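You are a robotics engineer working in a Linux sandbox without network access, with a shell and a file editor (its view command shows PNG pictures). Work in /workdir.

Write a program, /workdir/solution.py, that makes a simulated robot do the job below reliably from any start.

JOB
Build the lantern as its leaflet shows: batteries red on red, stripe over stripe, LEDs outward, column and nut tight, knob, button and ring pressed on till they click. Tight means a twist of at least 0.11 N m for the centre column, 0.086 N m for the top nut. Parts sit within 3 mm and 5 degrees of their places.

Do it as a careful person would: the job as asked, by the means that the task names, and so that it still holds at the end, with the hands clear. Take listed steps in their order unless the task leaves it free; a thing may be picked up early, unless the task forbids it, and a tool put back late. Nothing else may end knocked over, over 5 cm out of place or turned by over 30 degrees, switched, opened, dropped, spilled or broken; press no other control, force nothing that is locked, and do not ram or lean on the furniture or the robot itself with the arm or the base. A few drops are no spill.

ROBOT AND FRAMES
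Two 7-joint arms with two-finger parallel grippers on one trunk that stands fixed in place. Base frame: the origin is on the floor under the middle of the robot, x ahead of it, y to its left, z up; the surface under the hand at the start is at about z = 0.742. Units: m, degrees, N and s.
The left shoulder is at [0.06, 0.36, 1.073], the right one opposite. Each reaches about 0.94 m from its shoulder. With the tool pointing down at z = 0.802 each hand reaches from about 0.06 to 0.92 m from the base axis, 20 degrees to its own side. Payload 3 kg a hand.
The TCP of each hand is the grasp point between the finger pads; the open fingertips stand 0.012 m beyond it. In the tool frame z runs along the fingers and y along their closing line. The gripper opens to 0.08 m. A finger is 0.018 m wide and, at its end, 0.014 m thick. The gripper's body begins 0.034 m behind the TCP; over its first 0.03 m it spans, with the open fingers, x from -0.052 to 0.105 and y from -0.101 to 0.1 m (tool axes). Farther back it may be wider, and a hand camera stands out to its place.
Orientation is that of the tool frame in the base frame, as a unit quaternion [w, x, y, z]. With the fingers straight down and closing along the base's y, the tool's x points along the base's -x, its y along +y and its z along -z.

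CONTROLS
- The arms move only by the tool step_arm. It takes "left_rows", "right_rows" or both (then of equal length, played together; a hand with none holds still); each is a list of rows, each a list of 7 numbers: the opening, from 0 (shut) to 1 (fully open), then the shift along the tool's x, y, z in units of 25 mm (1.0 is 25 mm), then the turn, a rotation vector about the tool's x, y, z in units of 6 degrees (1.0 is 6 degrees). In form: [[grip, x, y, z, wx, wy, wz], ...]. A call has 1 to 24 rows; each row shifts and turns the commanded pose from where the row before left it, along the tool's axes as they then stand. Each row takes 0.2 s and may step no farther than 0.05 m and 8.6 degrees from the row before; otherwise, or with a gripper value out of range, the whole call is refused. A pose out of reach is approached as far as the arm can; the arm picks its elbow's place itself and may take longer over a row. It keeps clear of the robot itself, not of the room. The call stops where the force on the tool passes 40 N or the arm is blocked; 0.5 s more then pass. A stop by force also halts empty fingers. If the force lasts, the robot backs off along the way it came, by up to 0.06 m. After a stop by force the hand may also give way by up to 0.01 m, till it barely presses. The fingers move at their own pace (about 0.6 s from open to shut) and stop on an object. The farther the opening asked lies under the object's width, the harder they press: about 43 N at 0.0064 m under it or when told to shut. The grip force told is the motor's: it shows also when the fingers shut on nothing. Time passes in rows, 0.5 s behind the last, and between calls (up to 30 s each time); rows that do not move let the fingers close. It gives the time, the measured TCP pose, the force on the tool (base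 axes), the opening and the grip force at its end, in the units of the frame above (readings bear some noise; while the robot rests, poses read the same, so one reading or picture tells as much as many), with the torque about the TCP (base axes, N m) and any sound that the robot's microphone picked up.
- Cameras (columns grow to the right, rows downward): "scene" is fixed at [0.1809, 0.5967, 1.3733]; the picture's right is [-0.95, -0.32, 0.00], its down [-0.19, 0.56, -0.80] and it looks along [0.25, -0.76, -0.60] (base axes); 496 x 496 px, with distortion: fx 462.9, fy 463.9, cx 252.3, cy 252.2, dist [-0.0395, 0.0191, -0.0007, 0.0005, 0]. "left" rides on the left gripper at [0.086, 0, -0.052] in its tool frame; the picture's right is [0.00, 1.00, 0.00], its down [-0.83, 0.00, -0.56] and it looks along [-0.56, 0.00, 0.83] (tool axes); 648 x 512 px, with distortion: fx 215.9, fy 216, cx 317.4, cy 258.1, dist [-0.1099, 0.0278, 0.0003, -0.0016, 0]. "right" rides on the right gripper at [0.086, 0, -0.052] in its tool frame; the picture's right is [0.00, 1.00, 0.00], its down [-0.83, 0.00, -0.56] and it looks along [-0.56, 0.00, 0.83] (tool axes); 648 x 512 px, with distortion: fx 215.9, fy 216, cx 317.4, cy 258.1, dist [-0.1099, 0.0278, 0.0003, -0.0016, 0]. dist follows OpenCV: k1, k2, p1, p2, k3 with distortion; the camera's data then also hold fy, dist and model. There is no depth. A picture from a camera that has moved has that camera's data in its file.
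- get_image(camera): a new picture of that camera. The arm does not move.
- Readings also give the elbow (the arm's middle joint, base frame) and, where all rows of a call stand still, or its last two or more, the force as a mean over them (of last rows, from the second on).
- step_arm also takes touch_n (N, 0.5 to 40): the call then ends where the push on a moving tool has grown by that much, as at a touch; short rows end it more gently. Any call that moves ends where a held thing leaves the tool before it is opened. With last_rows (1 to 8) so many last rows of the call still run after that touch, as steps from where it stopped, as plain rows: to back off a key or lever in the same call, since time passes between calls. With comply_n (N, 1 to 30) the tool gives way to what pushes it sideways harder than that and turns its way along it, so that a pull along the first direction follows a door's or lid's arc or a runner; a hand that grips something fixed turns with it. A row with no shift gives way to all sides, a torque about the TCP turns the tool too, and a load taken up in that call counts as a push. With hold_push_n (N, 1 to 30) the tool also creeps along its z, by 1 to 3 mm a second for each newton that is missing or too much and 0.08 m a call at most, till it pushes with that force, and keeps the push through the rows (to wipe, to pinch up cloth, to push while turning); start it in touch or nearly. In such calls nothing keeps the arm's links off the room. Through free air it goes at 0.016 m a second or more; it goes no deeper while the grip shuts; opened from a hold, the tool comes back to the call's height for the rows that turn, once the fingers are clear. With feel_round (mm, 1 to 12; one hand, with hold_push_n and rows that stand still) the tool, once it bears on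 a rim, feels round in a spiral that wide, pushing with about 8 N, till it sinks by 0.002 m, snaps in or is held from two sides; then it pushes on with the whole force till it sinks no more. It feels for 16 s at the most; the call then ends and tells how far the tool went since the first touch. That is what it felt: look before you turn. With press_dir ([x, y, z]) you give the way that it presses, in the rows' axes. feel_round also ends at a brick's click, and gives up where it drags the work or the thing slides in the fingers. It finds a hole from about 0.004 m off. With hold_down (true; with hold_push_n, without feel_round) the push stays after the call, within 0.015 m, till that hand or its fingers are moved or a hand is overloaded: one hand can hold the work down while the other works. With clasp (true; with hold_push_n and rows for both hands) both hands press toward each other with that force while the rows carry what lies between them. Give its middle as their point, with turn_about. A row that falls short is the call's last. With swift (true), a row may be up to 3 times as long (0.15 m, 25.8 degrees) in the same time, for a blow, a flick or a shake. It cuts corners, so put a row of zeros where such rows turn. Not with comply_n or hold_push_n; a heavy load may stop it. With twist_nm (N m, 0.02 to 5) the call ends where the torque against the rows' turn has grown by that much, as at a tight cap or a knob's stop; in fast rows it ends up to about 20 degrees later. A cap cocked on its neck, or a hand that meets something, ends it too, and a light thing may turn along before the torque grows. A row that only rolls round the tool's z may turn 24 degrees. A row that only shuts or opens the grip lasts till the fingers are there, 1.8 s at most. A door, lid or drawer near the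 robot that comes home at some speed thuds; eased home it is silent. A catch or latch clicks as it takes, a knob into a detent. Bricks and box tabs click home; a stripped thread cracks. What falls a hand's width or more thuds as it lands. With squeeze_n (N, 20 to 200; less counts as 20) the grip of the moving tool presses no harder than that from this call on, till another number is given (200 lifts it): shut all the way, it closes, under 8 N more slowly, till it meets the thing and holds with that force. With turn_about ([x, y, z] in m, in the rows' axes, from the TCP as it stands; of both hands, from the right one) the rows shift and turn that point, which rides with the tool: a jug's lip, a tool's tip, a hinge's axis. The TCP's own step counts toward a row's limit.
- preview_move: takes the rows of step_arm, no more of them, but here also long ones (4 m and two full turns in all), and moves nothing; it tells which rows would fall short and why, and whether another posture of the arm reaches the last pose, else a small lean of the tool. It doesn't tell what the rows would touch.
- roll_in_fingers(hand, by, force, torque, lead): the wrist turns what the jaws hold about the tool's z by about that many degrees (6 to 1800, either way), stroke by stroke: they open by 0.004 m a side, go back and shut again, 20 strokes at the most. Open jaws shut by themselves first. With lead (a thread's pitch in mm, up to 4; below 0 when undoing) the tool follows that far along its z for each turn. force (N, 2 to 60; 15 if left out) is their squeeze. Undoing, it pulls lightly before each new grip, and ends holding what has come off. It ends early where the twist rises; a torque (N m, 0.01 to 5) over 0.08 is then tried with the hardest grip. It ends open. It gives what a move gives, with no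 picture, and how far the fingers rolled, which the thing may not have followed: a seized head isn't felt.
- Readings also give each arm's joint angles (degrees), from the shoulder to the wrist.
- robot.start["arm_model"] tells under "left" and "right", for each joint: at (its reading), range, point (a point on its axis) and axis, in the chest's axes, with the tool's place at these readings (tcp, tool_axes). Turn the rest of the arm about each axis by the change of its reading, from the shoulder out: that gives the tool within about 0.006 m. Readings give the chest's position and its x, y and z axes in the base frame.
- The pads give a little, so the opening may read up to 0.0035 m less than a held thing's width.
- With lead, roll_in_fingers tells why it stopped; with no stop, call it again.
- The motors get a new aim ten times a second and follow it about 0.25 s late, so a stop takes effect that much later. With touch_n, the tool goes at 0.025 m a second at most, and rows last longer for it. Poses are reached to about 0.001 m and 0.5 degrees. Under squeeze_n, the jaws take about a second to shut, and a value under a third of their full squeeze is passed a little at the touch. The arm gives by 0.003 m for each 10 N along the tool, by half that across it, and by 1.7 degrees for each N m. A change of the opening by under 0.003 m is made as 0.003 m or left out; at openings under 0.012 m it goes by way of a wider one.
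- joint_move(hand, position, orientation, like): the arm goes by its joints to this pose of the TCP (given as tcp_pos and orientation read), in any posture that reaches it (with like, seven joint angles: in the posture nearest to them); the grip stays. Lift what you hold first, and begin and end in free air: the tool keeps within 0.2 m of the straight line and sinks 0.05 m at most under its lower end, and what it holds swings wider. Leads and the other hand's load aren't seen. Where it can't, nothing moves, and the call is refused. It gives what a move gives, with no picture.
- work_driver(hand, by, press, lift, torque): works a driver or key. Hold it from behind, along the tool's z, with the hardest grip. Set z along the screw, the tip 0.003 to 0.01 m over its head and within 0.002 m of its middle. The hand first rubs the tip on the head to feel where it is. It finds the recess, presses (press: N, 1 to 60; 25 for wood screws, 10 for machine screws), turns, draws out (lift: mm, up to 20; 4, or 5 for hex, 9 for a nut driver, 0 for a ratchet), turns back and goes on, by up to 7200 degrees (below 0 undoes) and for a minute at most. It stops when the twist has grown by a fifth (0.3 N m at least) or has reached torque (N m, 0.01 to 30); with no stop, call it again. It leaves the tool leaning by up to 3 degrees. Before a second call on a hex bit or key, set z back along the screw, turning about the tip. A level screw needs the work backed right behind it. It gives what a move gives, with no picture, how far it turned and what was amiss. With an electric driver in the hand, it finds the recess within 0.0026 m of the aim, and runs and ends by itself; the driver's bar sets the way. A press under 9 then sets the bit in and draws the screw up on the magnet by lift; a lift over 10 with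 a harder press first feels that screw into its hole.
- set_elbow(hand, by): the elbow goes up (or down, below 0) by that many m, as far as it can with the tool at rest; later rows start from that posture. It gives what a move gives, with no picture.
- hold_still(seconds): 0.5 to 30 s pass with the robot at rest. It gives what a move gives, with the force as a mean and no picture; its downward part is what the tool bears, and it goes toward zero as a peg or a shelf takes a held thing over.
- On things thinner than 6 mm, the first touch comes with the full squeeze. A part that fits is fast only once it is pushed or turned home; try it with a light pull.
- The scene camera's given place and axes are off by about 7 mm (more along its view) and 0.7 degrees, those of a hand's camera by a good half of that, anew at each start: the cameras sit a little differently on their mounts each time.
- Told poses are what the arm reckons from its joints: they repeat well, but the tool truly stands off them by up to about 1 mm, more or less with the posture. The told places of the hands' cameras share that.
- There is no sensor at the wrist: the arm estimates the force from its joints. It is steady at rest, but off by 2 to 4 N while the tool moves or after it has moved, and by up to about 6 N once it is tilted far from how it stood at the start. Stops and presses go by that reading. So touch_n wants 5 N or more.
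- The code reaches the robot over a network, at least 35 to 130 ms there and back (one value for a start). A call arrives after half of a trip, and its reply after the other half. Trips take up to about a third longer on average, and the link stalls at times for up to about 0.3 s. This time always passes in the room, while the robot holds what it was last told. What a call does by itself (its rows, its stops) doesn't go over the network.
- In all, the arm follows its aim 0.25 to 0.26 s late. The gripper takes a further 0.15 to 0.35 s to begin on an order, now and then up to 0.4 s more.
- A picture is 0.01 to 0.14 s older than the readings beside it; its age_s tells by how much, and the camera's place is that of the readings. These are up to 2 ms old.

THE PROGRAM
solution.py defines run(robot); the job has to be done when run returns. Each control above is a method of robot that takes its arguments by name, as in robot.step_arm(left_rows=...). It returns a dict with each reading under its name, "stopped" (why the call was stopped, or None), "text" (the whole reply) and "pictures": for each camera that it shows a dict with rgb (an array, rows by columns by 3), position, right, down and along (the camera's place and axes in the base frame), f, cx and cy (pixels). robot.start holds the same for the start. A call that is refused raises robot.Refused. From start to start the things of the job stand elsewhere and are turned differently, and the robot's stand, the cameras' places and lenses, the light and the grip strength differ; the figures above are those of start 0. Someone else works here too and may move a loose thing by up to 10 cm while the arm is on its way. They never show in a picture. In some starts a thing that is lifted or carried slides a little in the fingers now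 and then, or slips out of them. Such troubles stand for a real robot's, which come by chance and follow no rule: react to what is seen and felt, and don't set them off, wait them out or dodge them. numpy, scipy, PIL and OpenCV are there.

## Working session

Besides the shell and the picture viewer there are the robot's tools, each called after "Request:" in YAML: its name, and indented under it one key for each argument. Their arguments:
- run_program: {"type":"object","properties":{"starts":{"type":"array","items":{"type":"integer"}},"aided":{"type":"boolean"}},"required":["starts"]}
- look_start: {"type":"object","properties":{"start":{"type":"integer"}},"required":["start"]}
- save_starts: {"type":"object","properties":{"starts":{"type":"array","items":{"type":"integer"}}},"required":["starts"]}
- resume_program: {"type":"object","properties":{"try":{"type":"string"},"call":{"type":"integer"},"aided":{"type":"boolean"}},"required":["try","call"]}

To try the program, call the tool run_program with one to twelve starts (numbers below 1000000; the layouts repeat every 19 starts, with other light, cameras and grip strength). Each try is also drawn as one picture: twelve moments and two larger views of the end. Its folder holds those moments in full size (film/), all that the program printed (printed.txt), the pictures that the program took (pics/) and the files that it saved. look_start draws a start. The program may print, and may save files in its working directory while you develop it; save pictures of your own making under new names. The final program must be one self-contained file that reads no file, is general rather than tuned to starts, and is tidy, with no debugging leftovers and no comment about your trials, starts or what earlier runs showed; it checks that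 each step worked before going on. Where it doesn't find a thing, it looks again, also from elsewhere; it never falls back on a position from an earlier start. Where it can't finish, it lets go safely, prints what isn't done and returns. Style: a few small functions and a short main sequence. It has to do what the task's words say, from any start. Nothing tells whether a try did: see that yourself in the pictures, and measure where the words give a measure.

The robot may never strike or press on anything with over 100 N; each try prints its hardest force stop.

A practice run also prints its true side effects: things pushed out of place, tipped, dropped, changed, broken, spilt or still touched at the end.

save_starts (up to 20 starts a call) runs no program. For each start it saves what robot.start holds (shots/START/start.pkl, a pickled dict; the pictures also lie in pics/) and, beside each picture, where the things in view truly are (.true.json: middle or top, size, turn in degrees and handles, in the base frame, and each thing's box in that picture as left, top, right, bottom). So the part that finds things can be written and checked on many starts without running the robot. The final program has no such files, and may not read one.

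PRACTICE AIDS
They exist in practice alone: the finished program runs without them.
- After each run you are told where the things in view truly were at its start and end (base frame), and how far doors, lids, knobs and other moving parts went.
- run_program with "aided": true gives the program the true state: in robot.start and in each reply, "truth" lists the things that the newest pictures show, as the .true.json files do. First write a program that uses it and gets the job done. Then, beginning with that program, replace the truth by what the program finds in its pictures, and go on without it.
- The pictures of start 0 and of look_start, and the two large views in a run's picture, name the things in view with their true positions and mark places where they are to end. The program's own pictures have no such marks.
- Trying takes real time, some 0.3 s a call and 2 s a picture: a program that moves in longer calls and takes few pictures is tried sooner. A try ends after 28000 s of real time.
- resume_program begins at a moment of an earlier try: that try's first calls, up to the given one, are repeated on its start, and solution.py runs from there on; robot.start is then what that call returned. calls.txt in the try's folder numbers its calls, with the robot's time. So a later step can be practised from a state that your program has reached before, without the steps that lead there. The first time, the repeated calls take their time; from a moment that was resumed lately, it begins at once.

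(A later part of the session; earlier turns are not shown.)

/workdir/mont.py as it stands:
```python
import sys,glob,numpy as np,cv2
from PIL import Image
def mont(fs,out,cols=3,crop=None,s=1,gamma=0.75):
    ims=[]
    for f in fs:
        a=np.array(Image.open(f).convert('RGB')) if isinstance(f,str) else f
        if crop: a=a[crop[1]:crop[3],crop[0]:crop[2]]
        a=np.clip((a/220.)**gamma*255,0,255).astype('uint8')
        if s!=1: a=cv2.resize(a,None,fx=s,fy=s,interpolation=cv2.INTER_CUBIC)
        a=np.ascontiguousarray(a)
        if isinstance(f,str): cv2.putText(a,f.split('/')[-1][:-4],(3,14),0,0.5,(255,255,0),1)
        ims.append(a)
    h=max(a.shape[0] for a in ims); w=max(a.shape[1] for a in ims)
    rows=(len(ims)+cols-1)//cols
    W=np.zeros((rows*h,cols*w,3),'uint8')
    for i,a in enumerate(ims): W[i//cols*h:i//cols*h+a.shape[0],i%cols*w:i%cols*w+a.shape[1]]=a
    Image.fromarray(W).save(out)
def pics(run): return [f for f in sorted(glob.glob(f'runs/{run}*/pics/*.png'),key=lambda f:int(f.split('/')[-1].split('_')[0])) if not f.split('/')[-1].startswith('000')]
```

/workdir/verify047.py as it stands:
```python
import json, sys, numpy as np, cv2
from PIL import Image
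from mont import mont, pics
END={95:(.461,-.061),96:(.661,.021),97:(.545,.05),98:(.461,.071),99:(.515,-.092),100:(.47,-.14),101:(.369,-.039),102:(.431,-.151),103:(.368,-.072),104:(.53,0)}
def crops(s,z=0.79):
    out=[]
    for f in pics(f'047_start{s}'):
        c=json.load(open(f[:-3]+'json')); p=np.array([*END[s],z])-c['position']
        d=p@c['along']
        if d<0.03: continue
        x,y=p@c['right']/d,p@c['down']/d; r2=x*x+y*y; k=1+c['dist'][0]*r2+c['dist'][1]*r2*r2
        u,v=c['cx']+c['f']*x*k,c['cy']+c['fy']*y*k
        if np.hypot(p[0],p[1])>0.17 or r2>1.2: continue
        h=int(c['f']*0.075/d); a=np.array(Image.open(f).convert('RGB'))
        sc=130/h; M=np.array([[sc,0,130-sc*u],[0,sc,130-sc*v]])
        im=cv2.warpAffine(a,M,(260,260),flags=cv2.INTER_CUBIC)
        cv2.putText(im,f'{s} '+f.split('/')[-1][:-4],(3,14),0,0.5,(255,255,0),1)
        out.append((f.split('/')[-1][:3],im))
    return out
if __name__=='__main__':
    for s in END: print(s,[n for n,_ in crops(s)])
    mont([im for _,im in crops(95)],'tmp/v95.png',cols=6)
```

View /workdir/runs/050_start122/film.png

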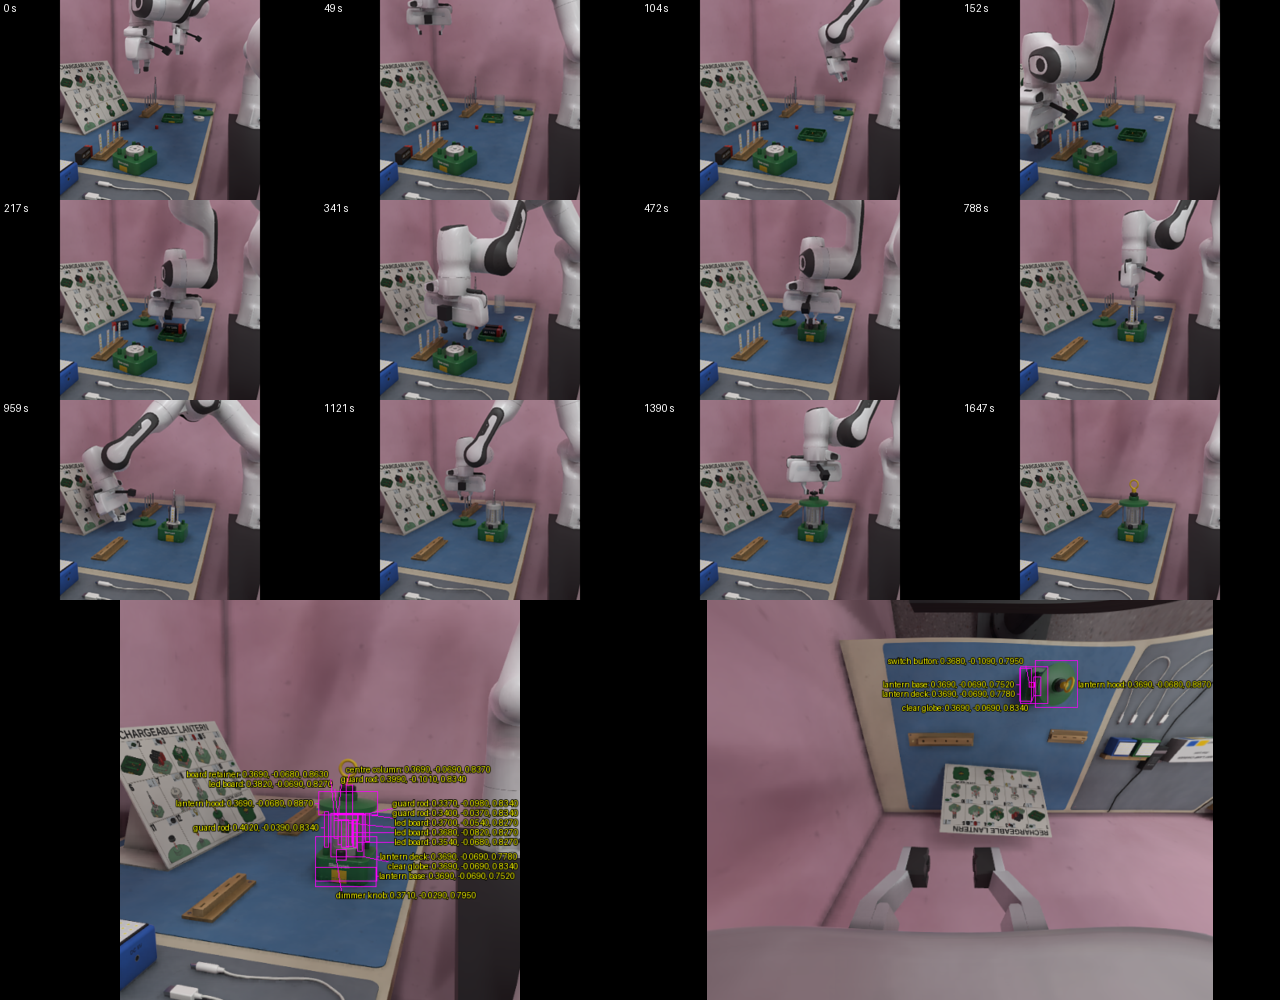

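```bash
cd /workdir && sed -e "s/^END=.*/END={115:(.654,.018),116:(.543,.048),117:(.46,.071),118:(.511,-.091),119:(.472,-.139),120:(.372,-.038),121:(.429,-.149),122:(.369,-.069),123:(.53,-.001),124:(.494,-.004)}/" -e "s/047_/050_/" verify047.py > verify050.py
cat > v7.py <<'EOF'
from verify050 import *
import glob
ims=[]
for s in END:
    C=crops(s); print(s,len(C),end='; ')
    c=[im for _,im in C][-26:]
    ims+=c+[np.zeros((260,260,3),'uint8')]*(26-len(c))
mont(ims,'tmp/vg0.png',cols=13,s=0.42)
print()
for s in (105,*END):
    F=pics(f'050_start{s}'); N=[int(f.split('/')[-1][:3]) for f in F]
    runs=[]; cur=[0]
    for i in range(1,len(N)):
        if N[i]-N[i-1]<=6: cur.append(i)
        else: runs.append(cur); cur=[i]
    runs.append(cur)
    print(s,[[N[i] for i in r] for r in runs if len(r)>=3])
EOF
python3 v7.py
```

```text
115 23; 116 22; 117 27; 118 36; 119 25; 120 26; 121 22; 122 23; 123 24; 124 23; 
105 [[7, 10, 12, 16, 19, 21, 27], [125, 128, 131, 135], [290, 293, 297, 300]]
115 [[7, 10, 12, 16, 19, 21, 26], [243, 247, 250, 253], [462, 466, 470]]
116 [[7, 10, 12, 16, 19, 21, 27], [475, 481, 484, 488]]
117 [[7, 10, 12, 16, 19, 21, 26], [97, 100, 104, 110], [552, 555, 558]]
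118 [[7, 10, 12, 16, 19, 21, 26], [34, 39, 44], [108, 111, 115], [156, 159, 164], [242, 246, 249], [353, 356, 359, 363], [446, 449, 452], [485, 488, 493], [702, 705, 708], [728, 731, 734], [752, 755, 758]]
119 [[7, 10, 12, 16, 19, 21, 26]]
120 [[7, 10, 12, 16, 19, 21, 27], [90, 94, 97], [159, 163, 167], [430, 433, 437], [474, 477, 480]]
121 [[7, 10, 12, 16, 19, 21, 26], [74, 78, 83], [91, 94, 98, 102, 106]]
122 [[8, 10, 13, 17, 19, 22, 27], [306, 309, 312, 317]]
123 [[7, 10, 12, 16, 19, 21, 26], [190, 193, 198]]
124 [[7, 10, 12, 16, 19, 21, 26]]
```

View /workdir/tmp/vg0.png

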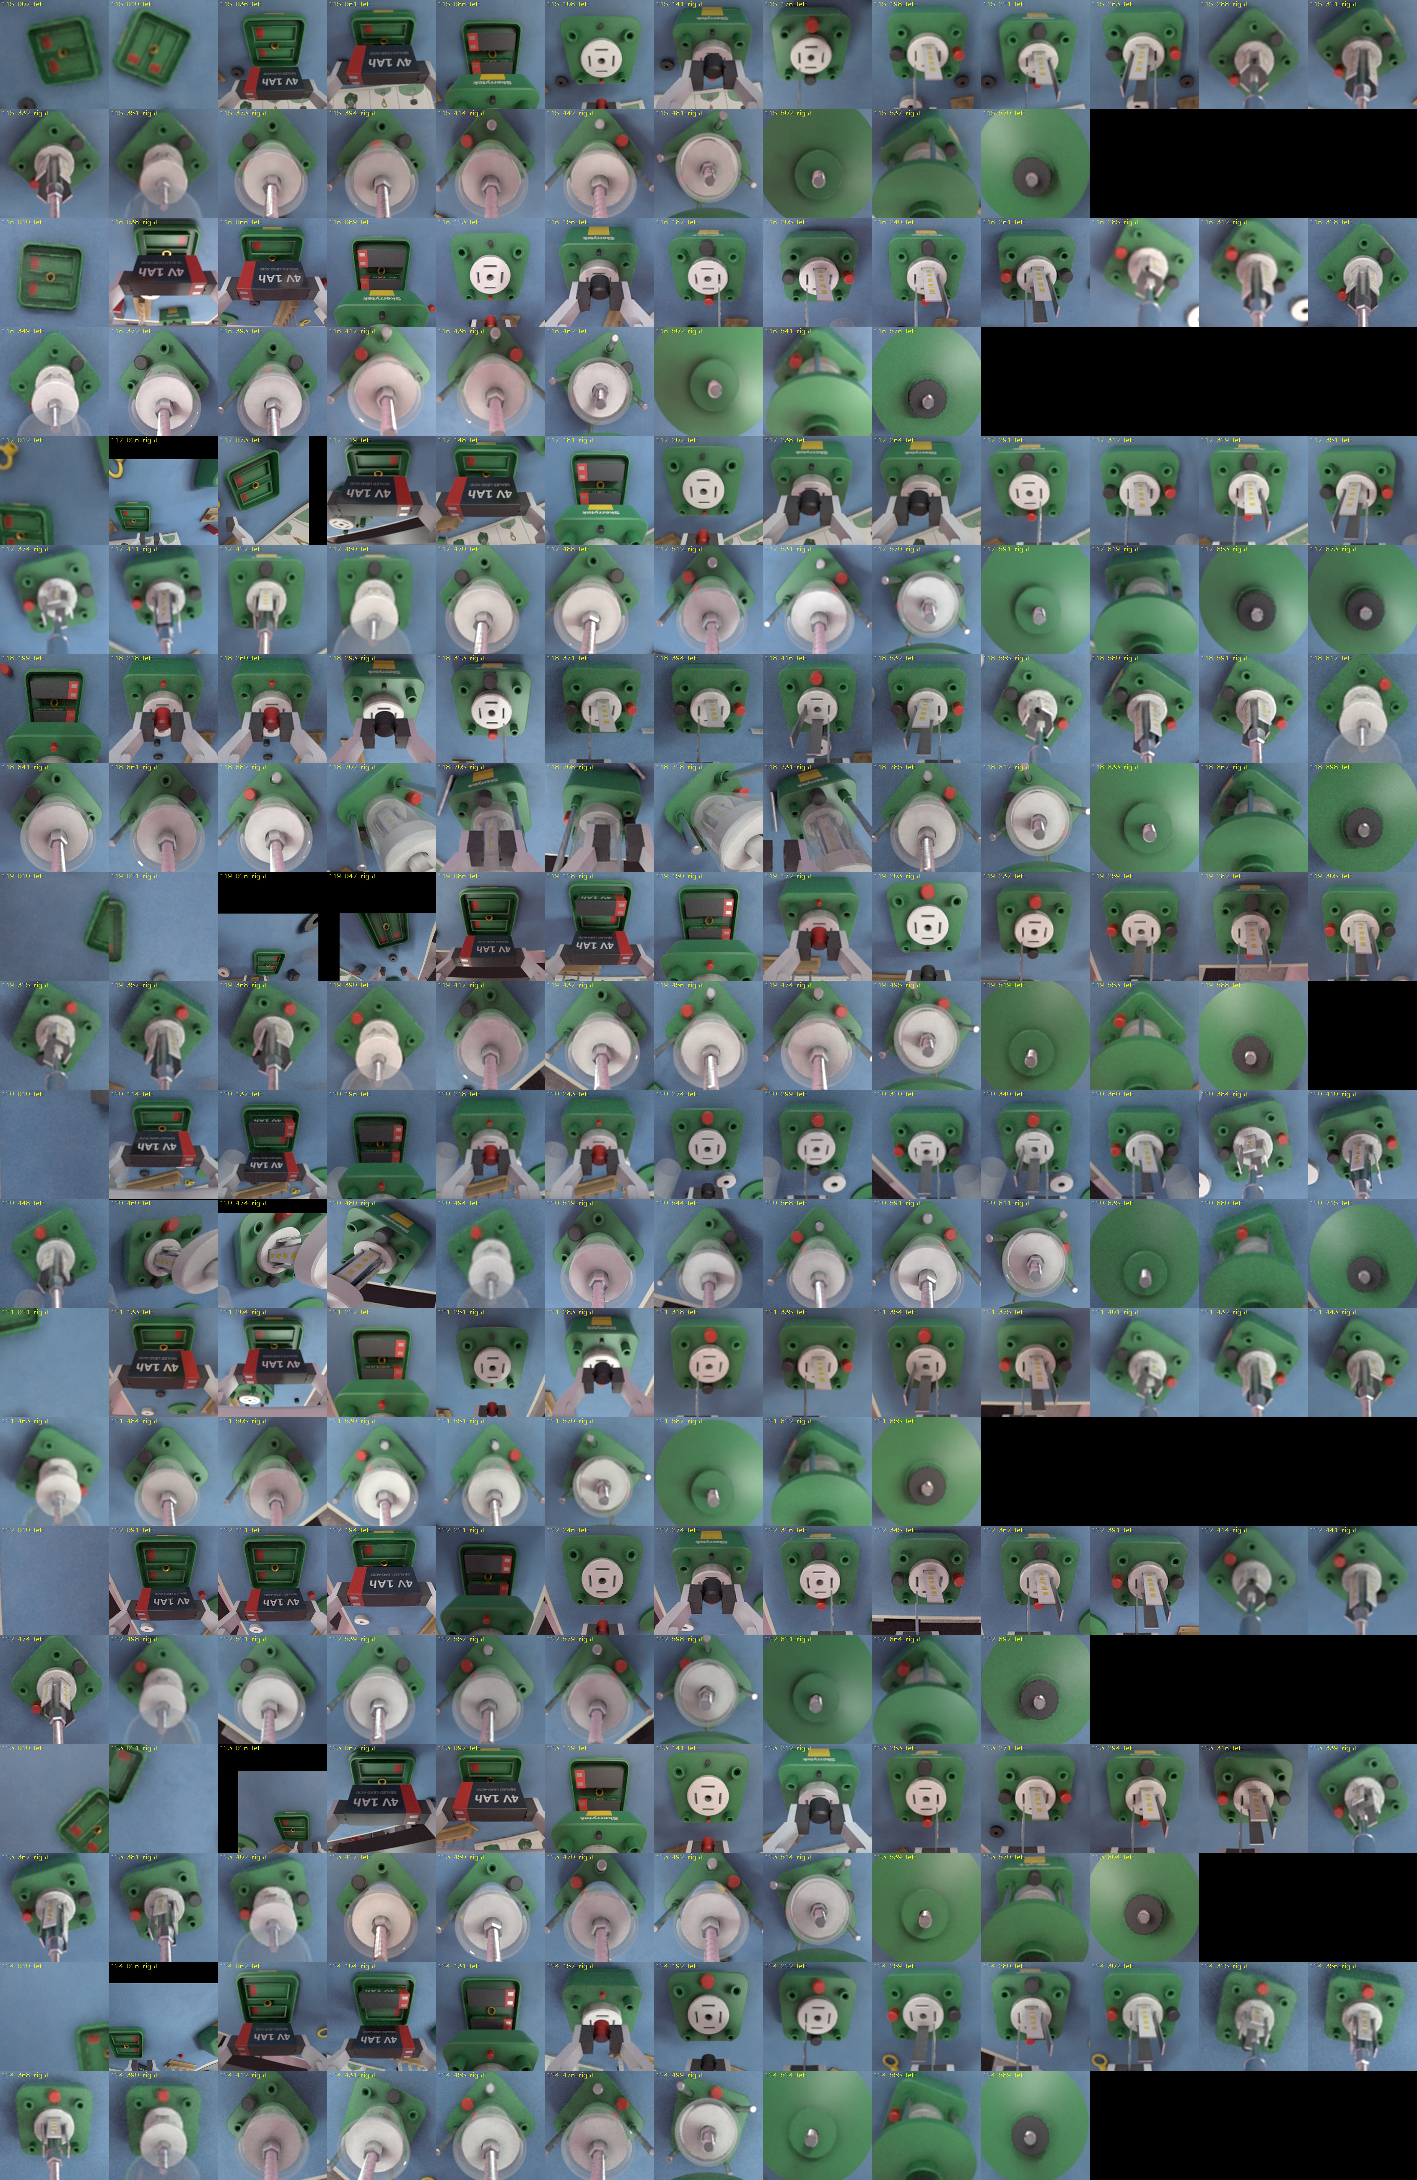

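```bash
cd /workdir && cat > v8.py <<'EOF'
from verify050 import *
EP=[(105,125),(105,290),(115,243),(115,462),(116,475),(117,552),(118,34),(118,156),(118,242),(118,353),(118,446),(118,485),(118,702),(118,728),(120,159),(120,430),(120,474),(121,94),(122,306),(123,190)]
ims=[]
for s,n in EP:
    F=pics(f'050_start{s}'); N=[int(f.split('/')[-1][:3]) for f in F]; i=N.index(n)
    for f in F[i-1:i+2]:
        a=np.array(Image.open(f).convert('RGB'))[60:400,130:520]
        a=cv2.resize(a,None,fx=0.55,fy=0.55,interpolation=cv2.INTER_AREA)
        cv2.putText(a,f'{s} '+f.split('/')[-1][:3],(3,14),0,0.5,(255,255,0),1); ims.append(a)
mont(ims,'tmp/ep0.png',cols=6)
EOF
python3 v8.py; cmp solution.py runs/050_start124/solution.py && grep -n -E 'open\(|truth|log\(|pickle|print\(' solution.py
```

```text
1851:        print(f"Stopped, because {trouble}. Not done:", ", ".join(step[1] for step in steps))
```

View /workdir/tmp/ep0.png

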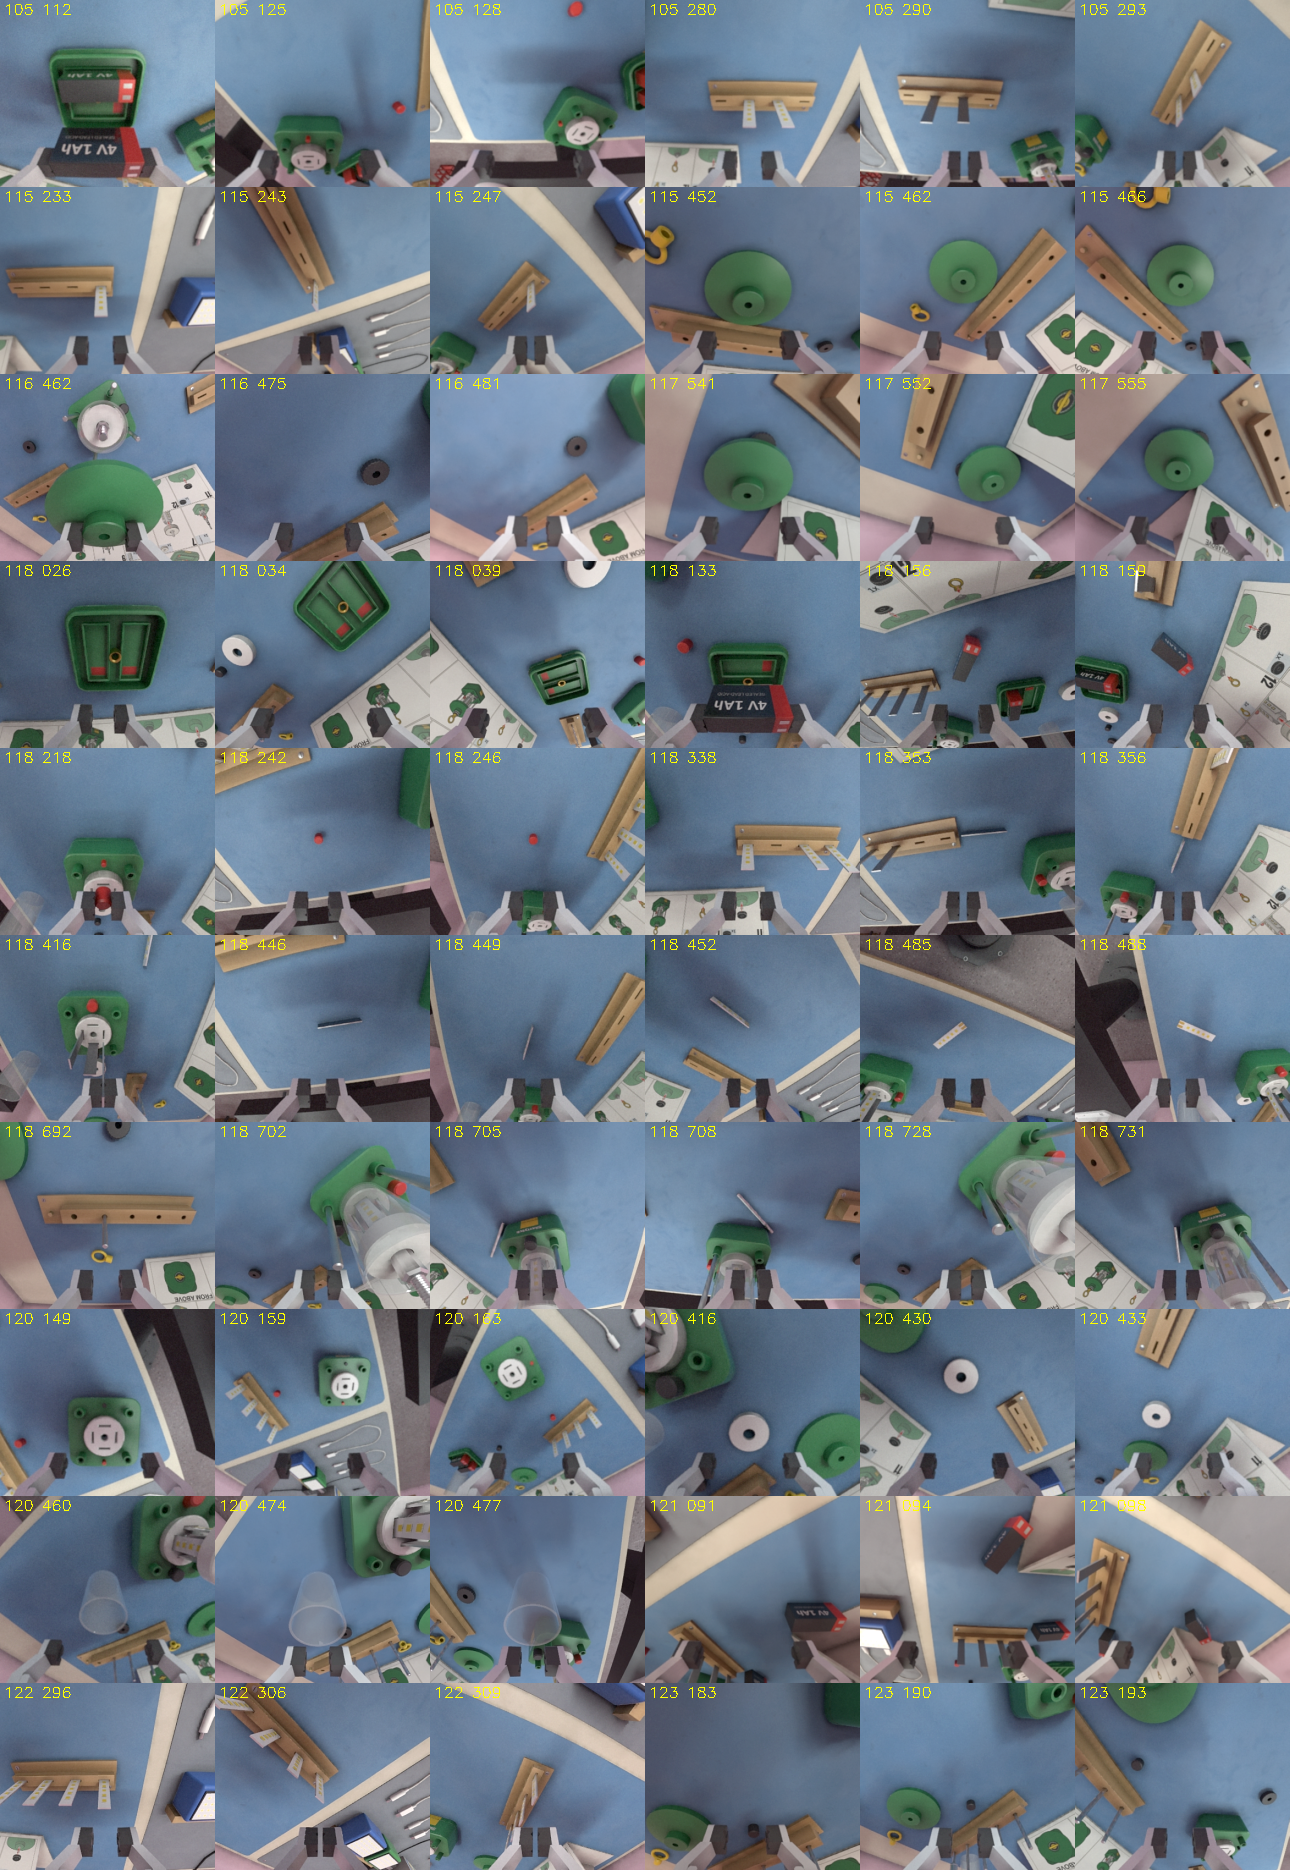

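```bash
cd /workdir && wc -l solution.py && python3 -m py_compile solution.py && echo compiles && for d in runs/050_*/; do cmp -s solution.py "$d/solution.py" && echo "same as $d" || echo "differs/missing $d"; done; grep -n "open(\|np.load\|imread\|pickle\|imwrite\|truth" solution.py | head
```

```text
1854 solution.py
compiles
same as runs/050_start105/
same as runs/050_start115/
same as runs/050_start116/
same as runs/050_start117/
same as runs/050_start118/
same as runs/050_start119/
same as runs/050_start120/
same as runs/050_start121/
same as runs/050_start122/
same as runs/050_start123/
same as runs/050_start124/
```

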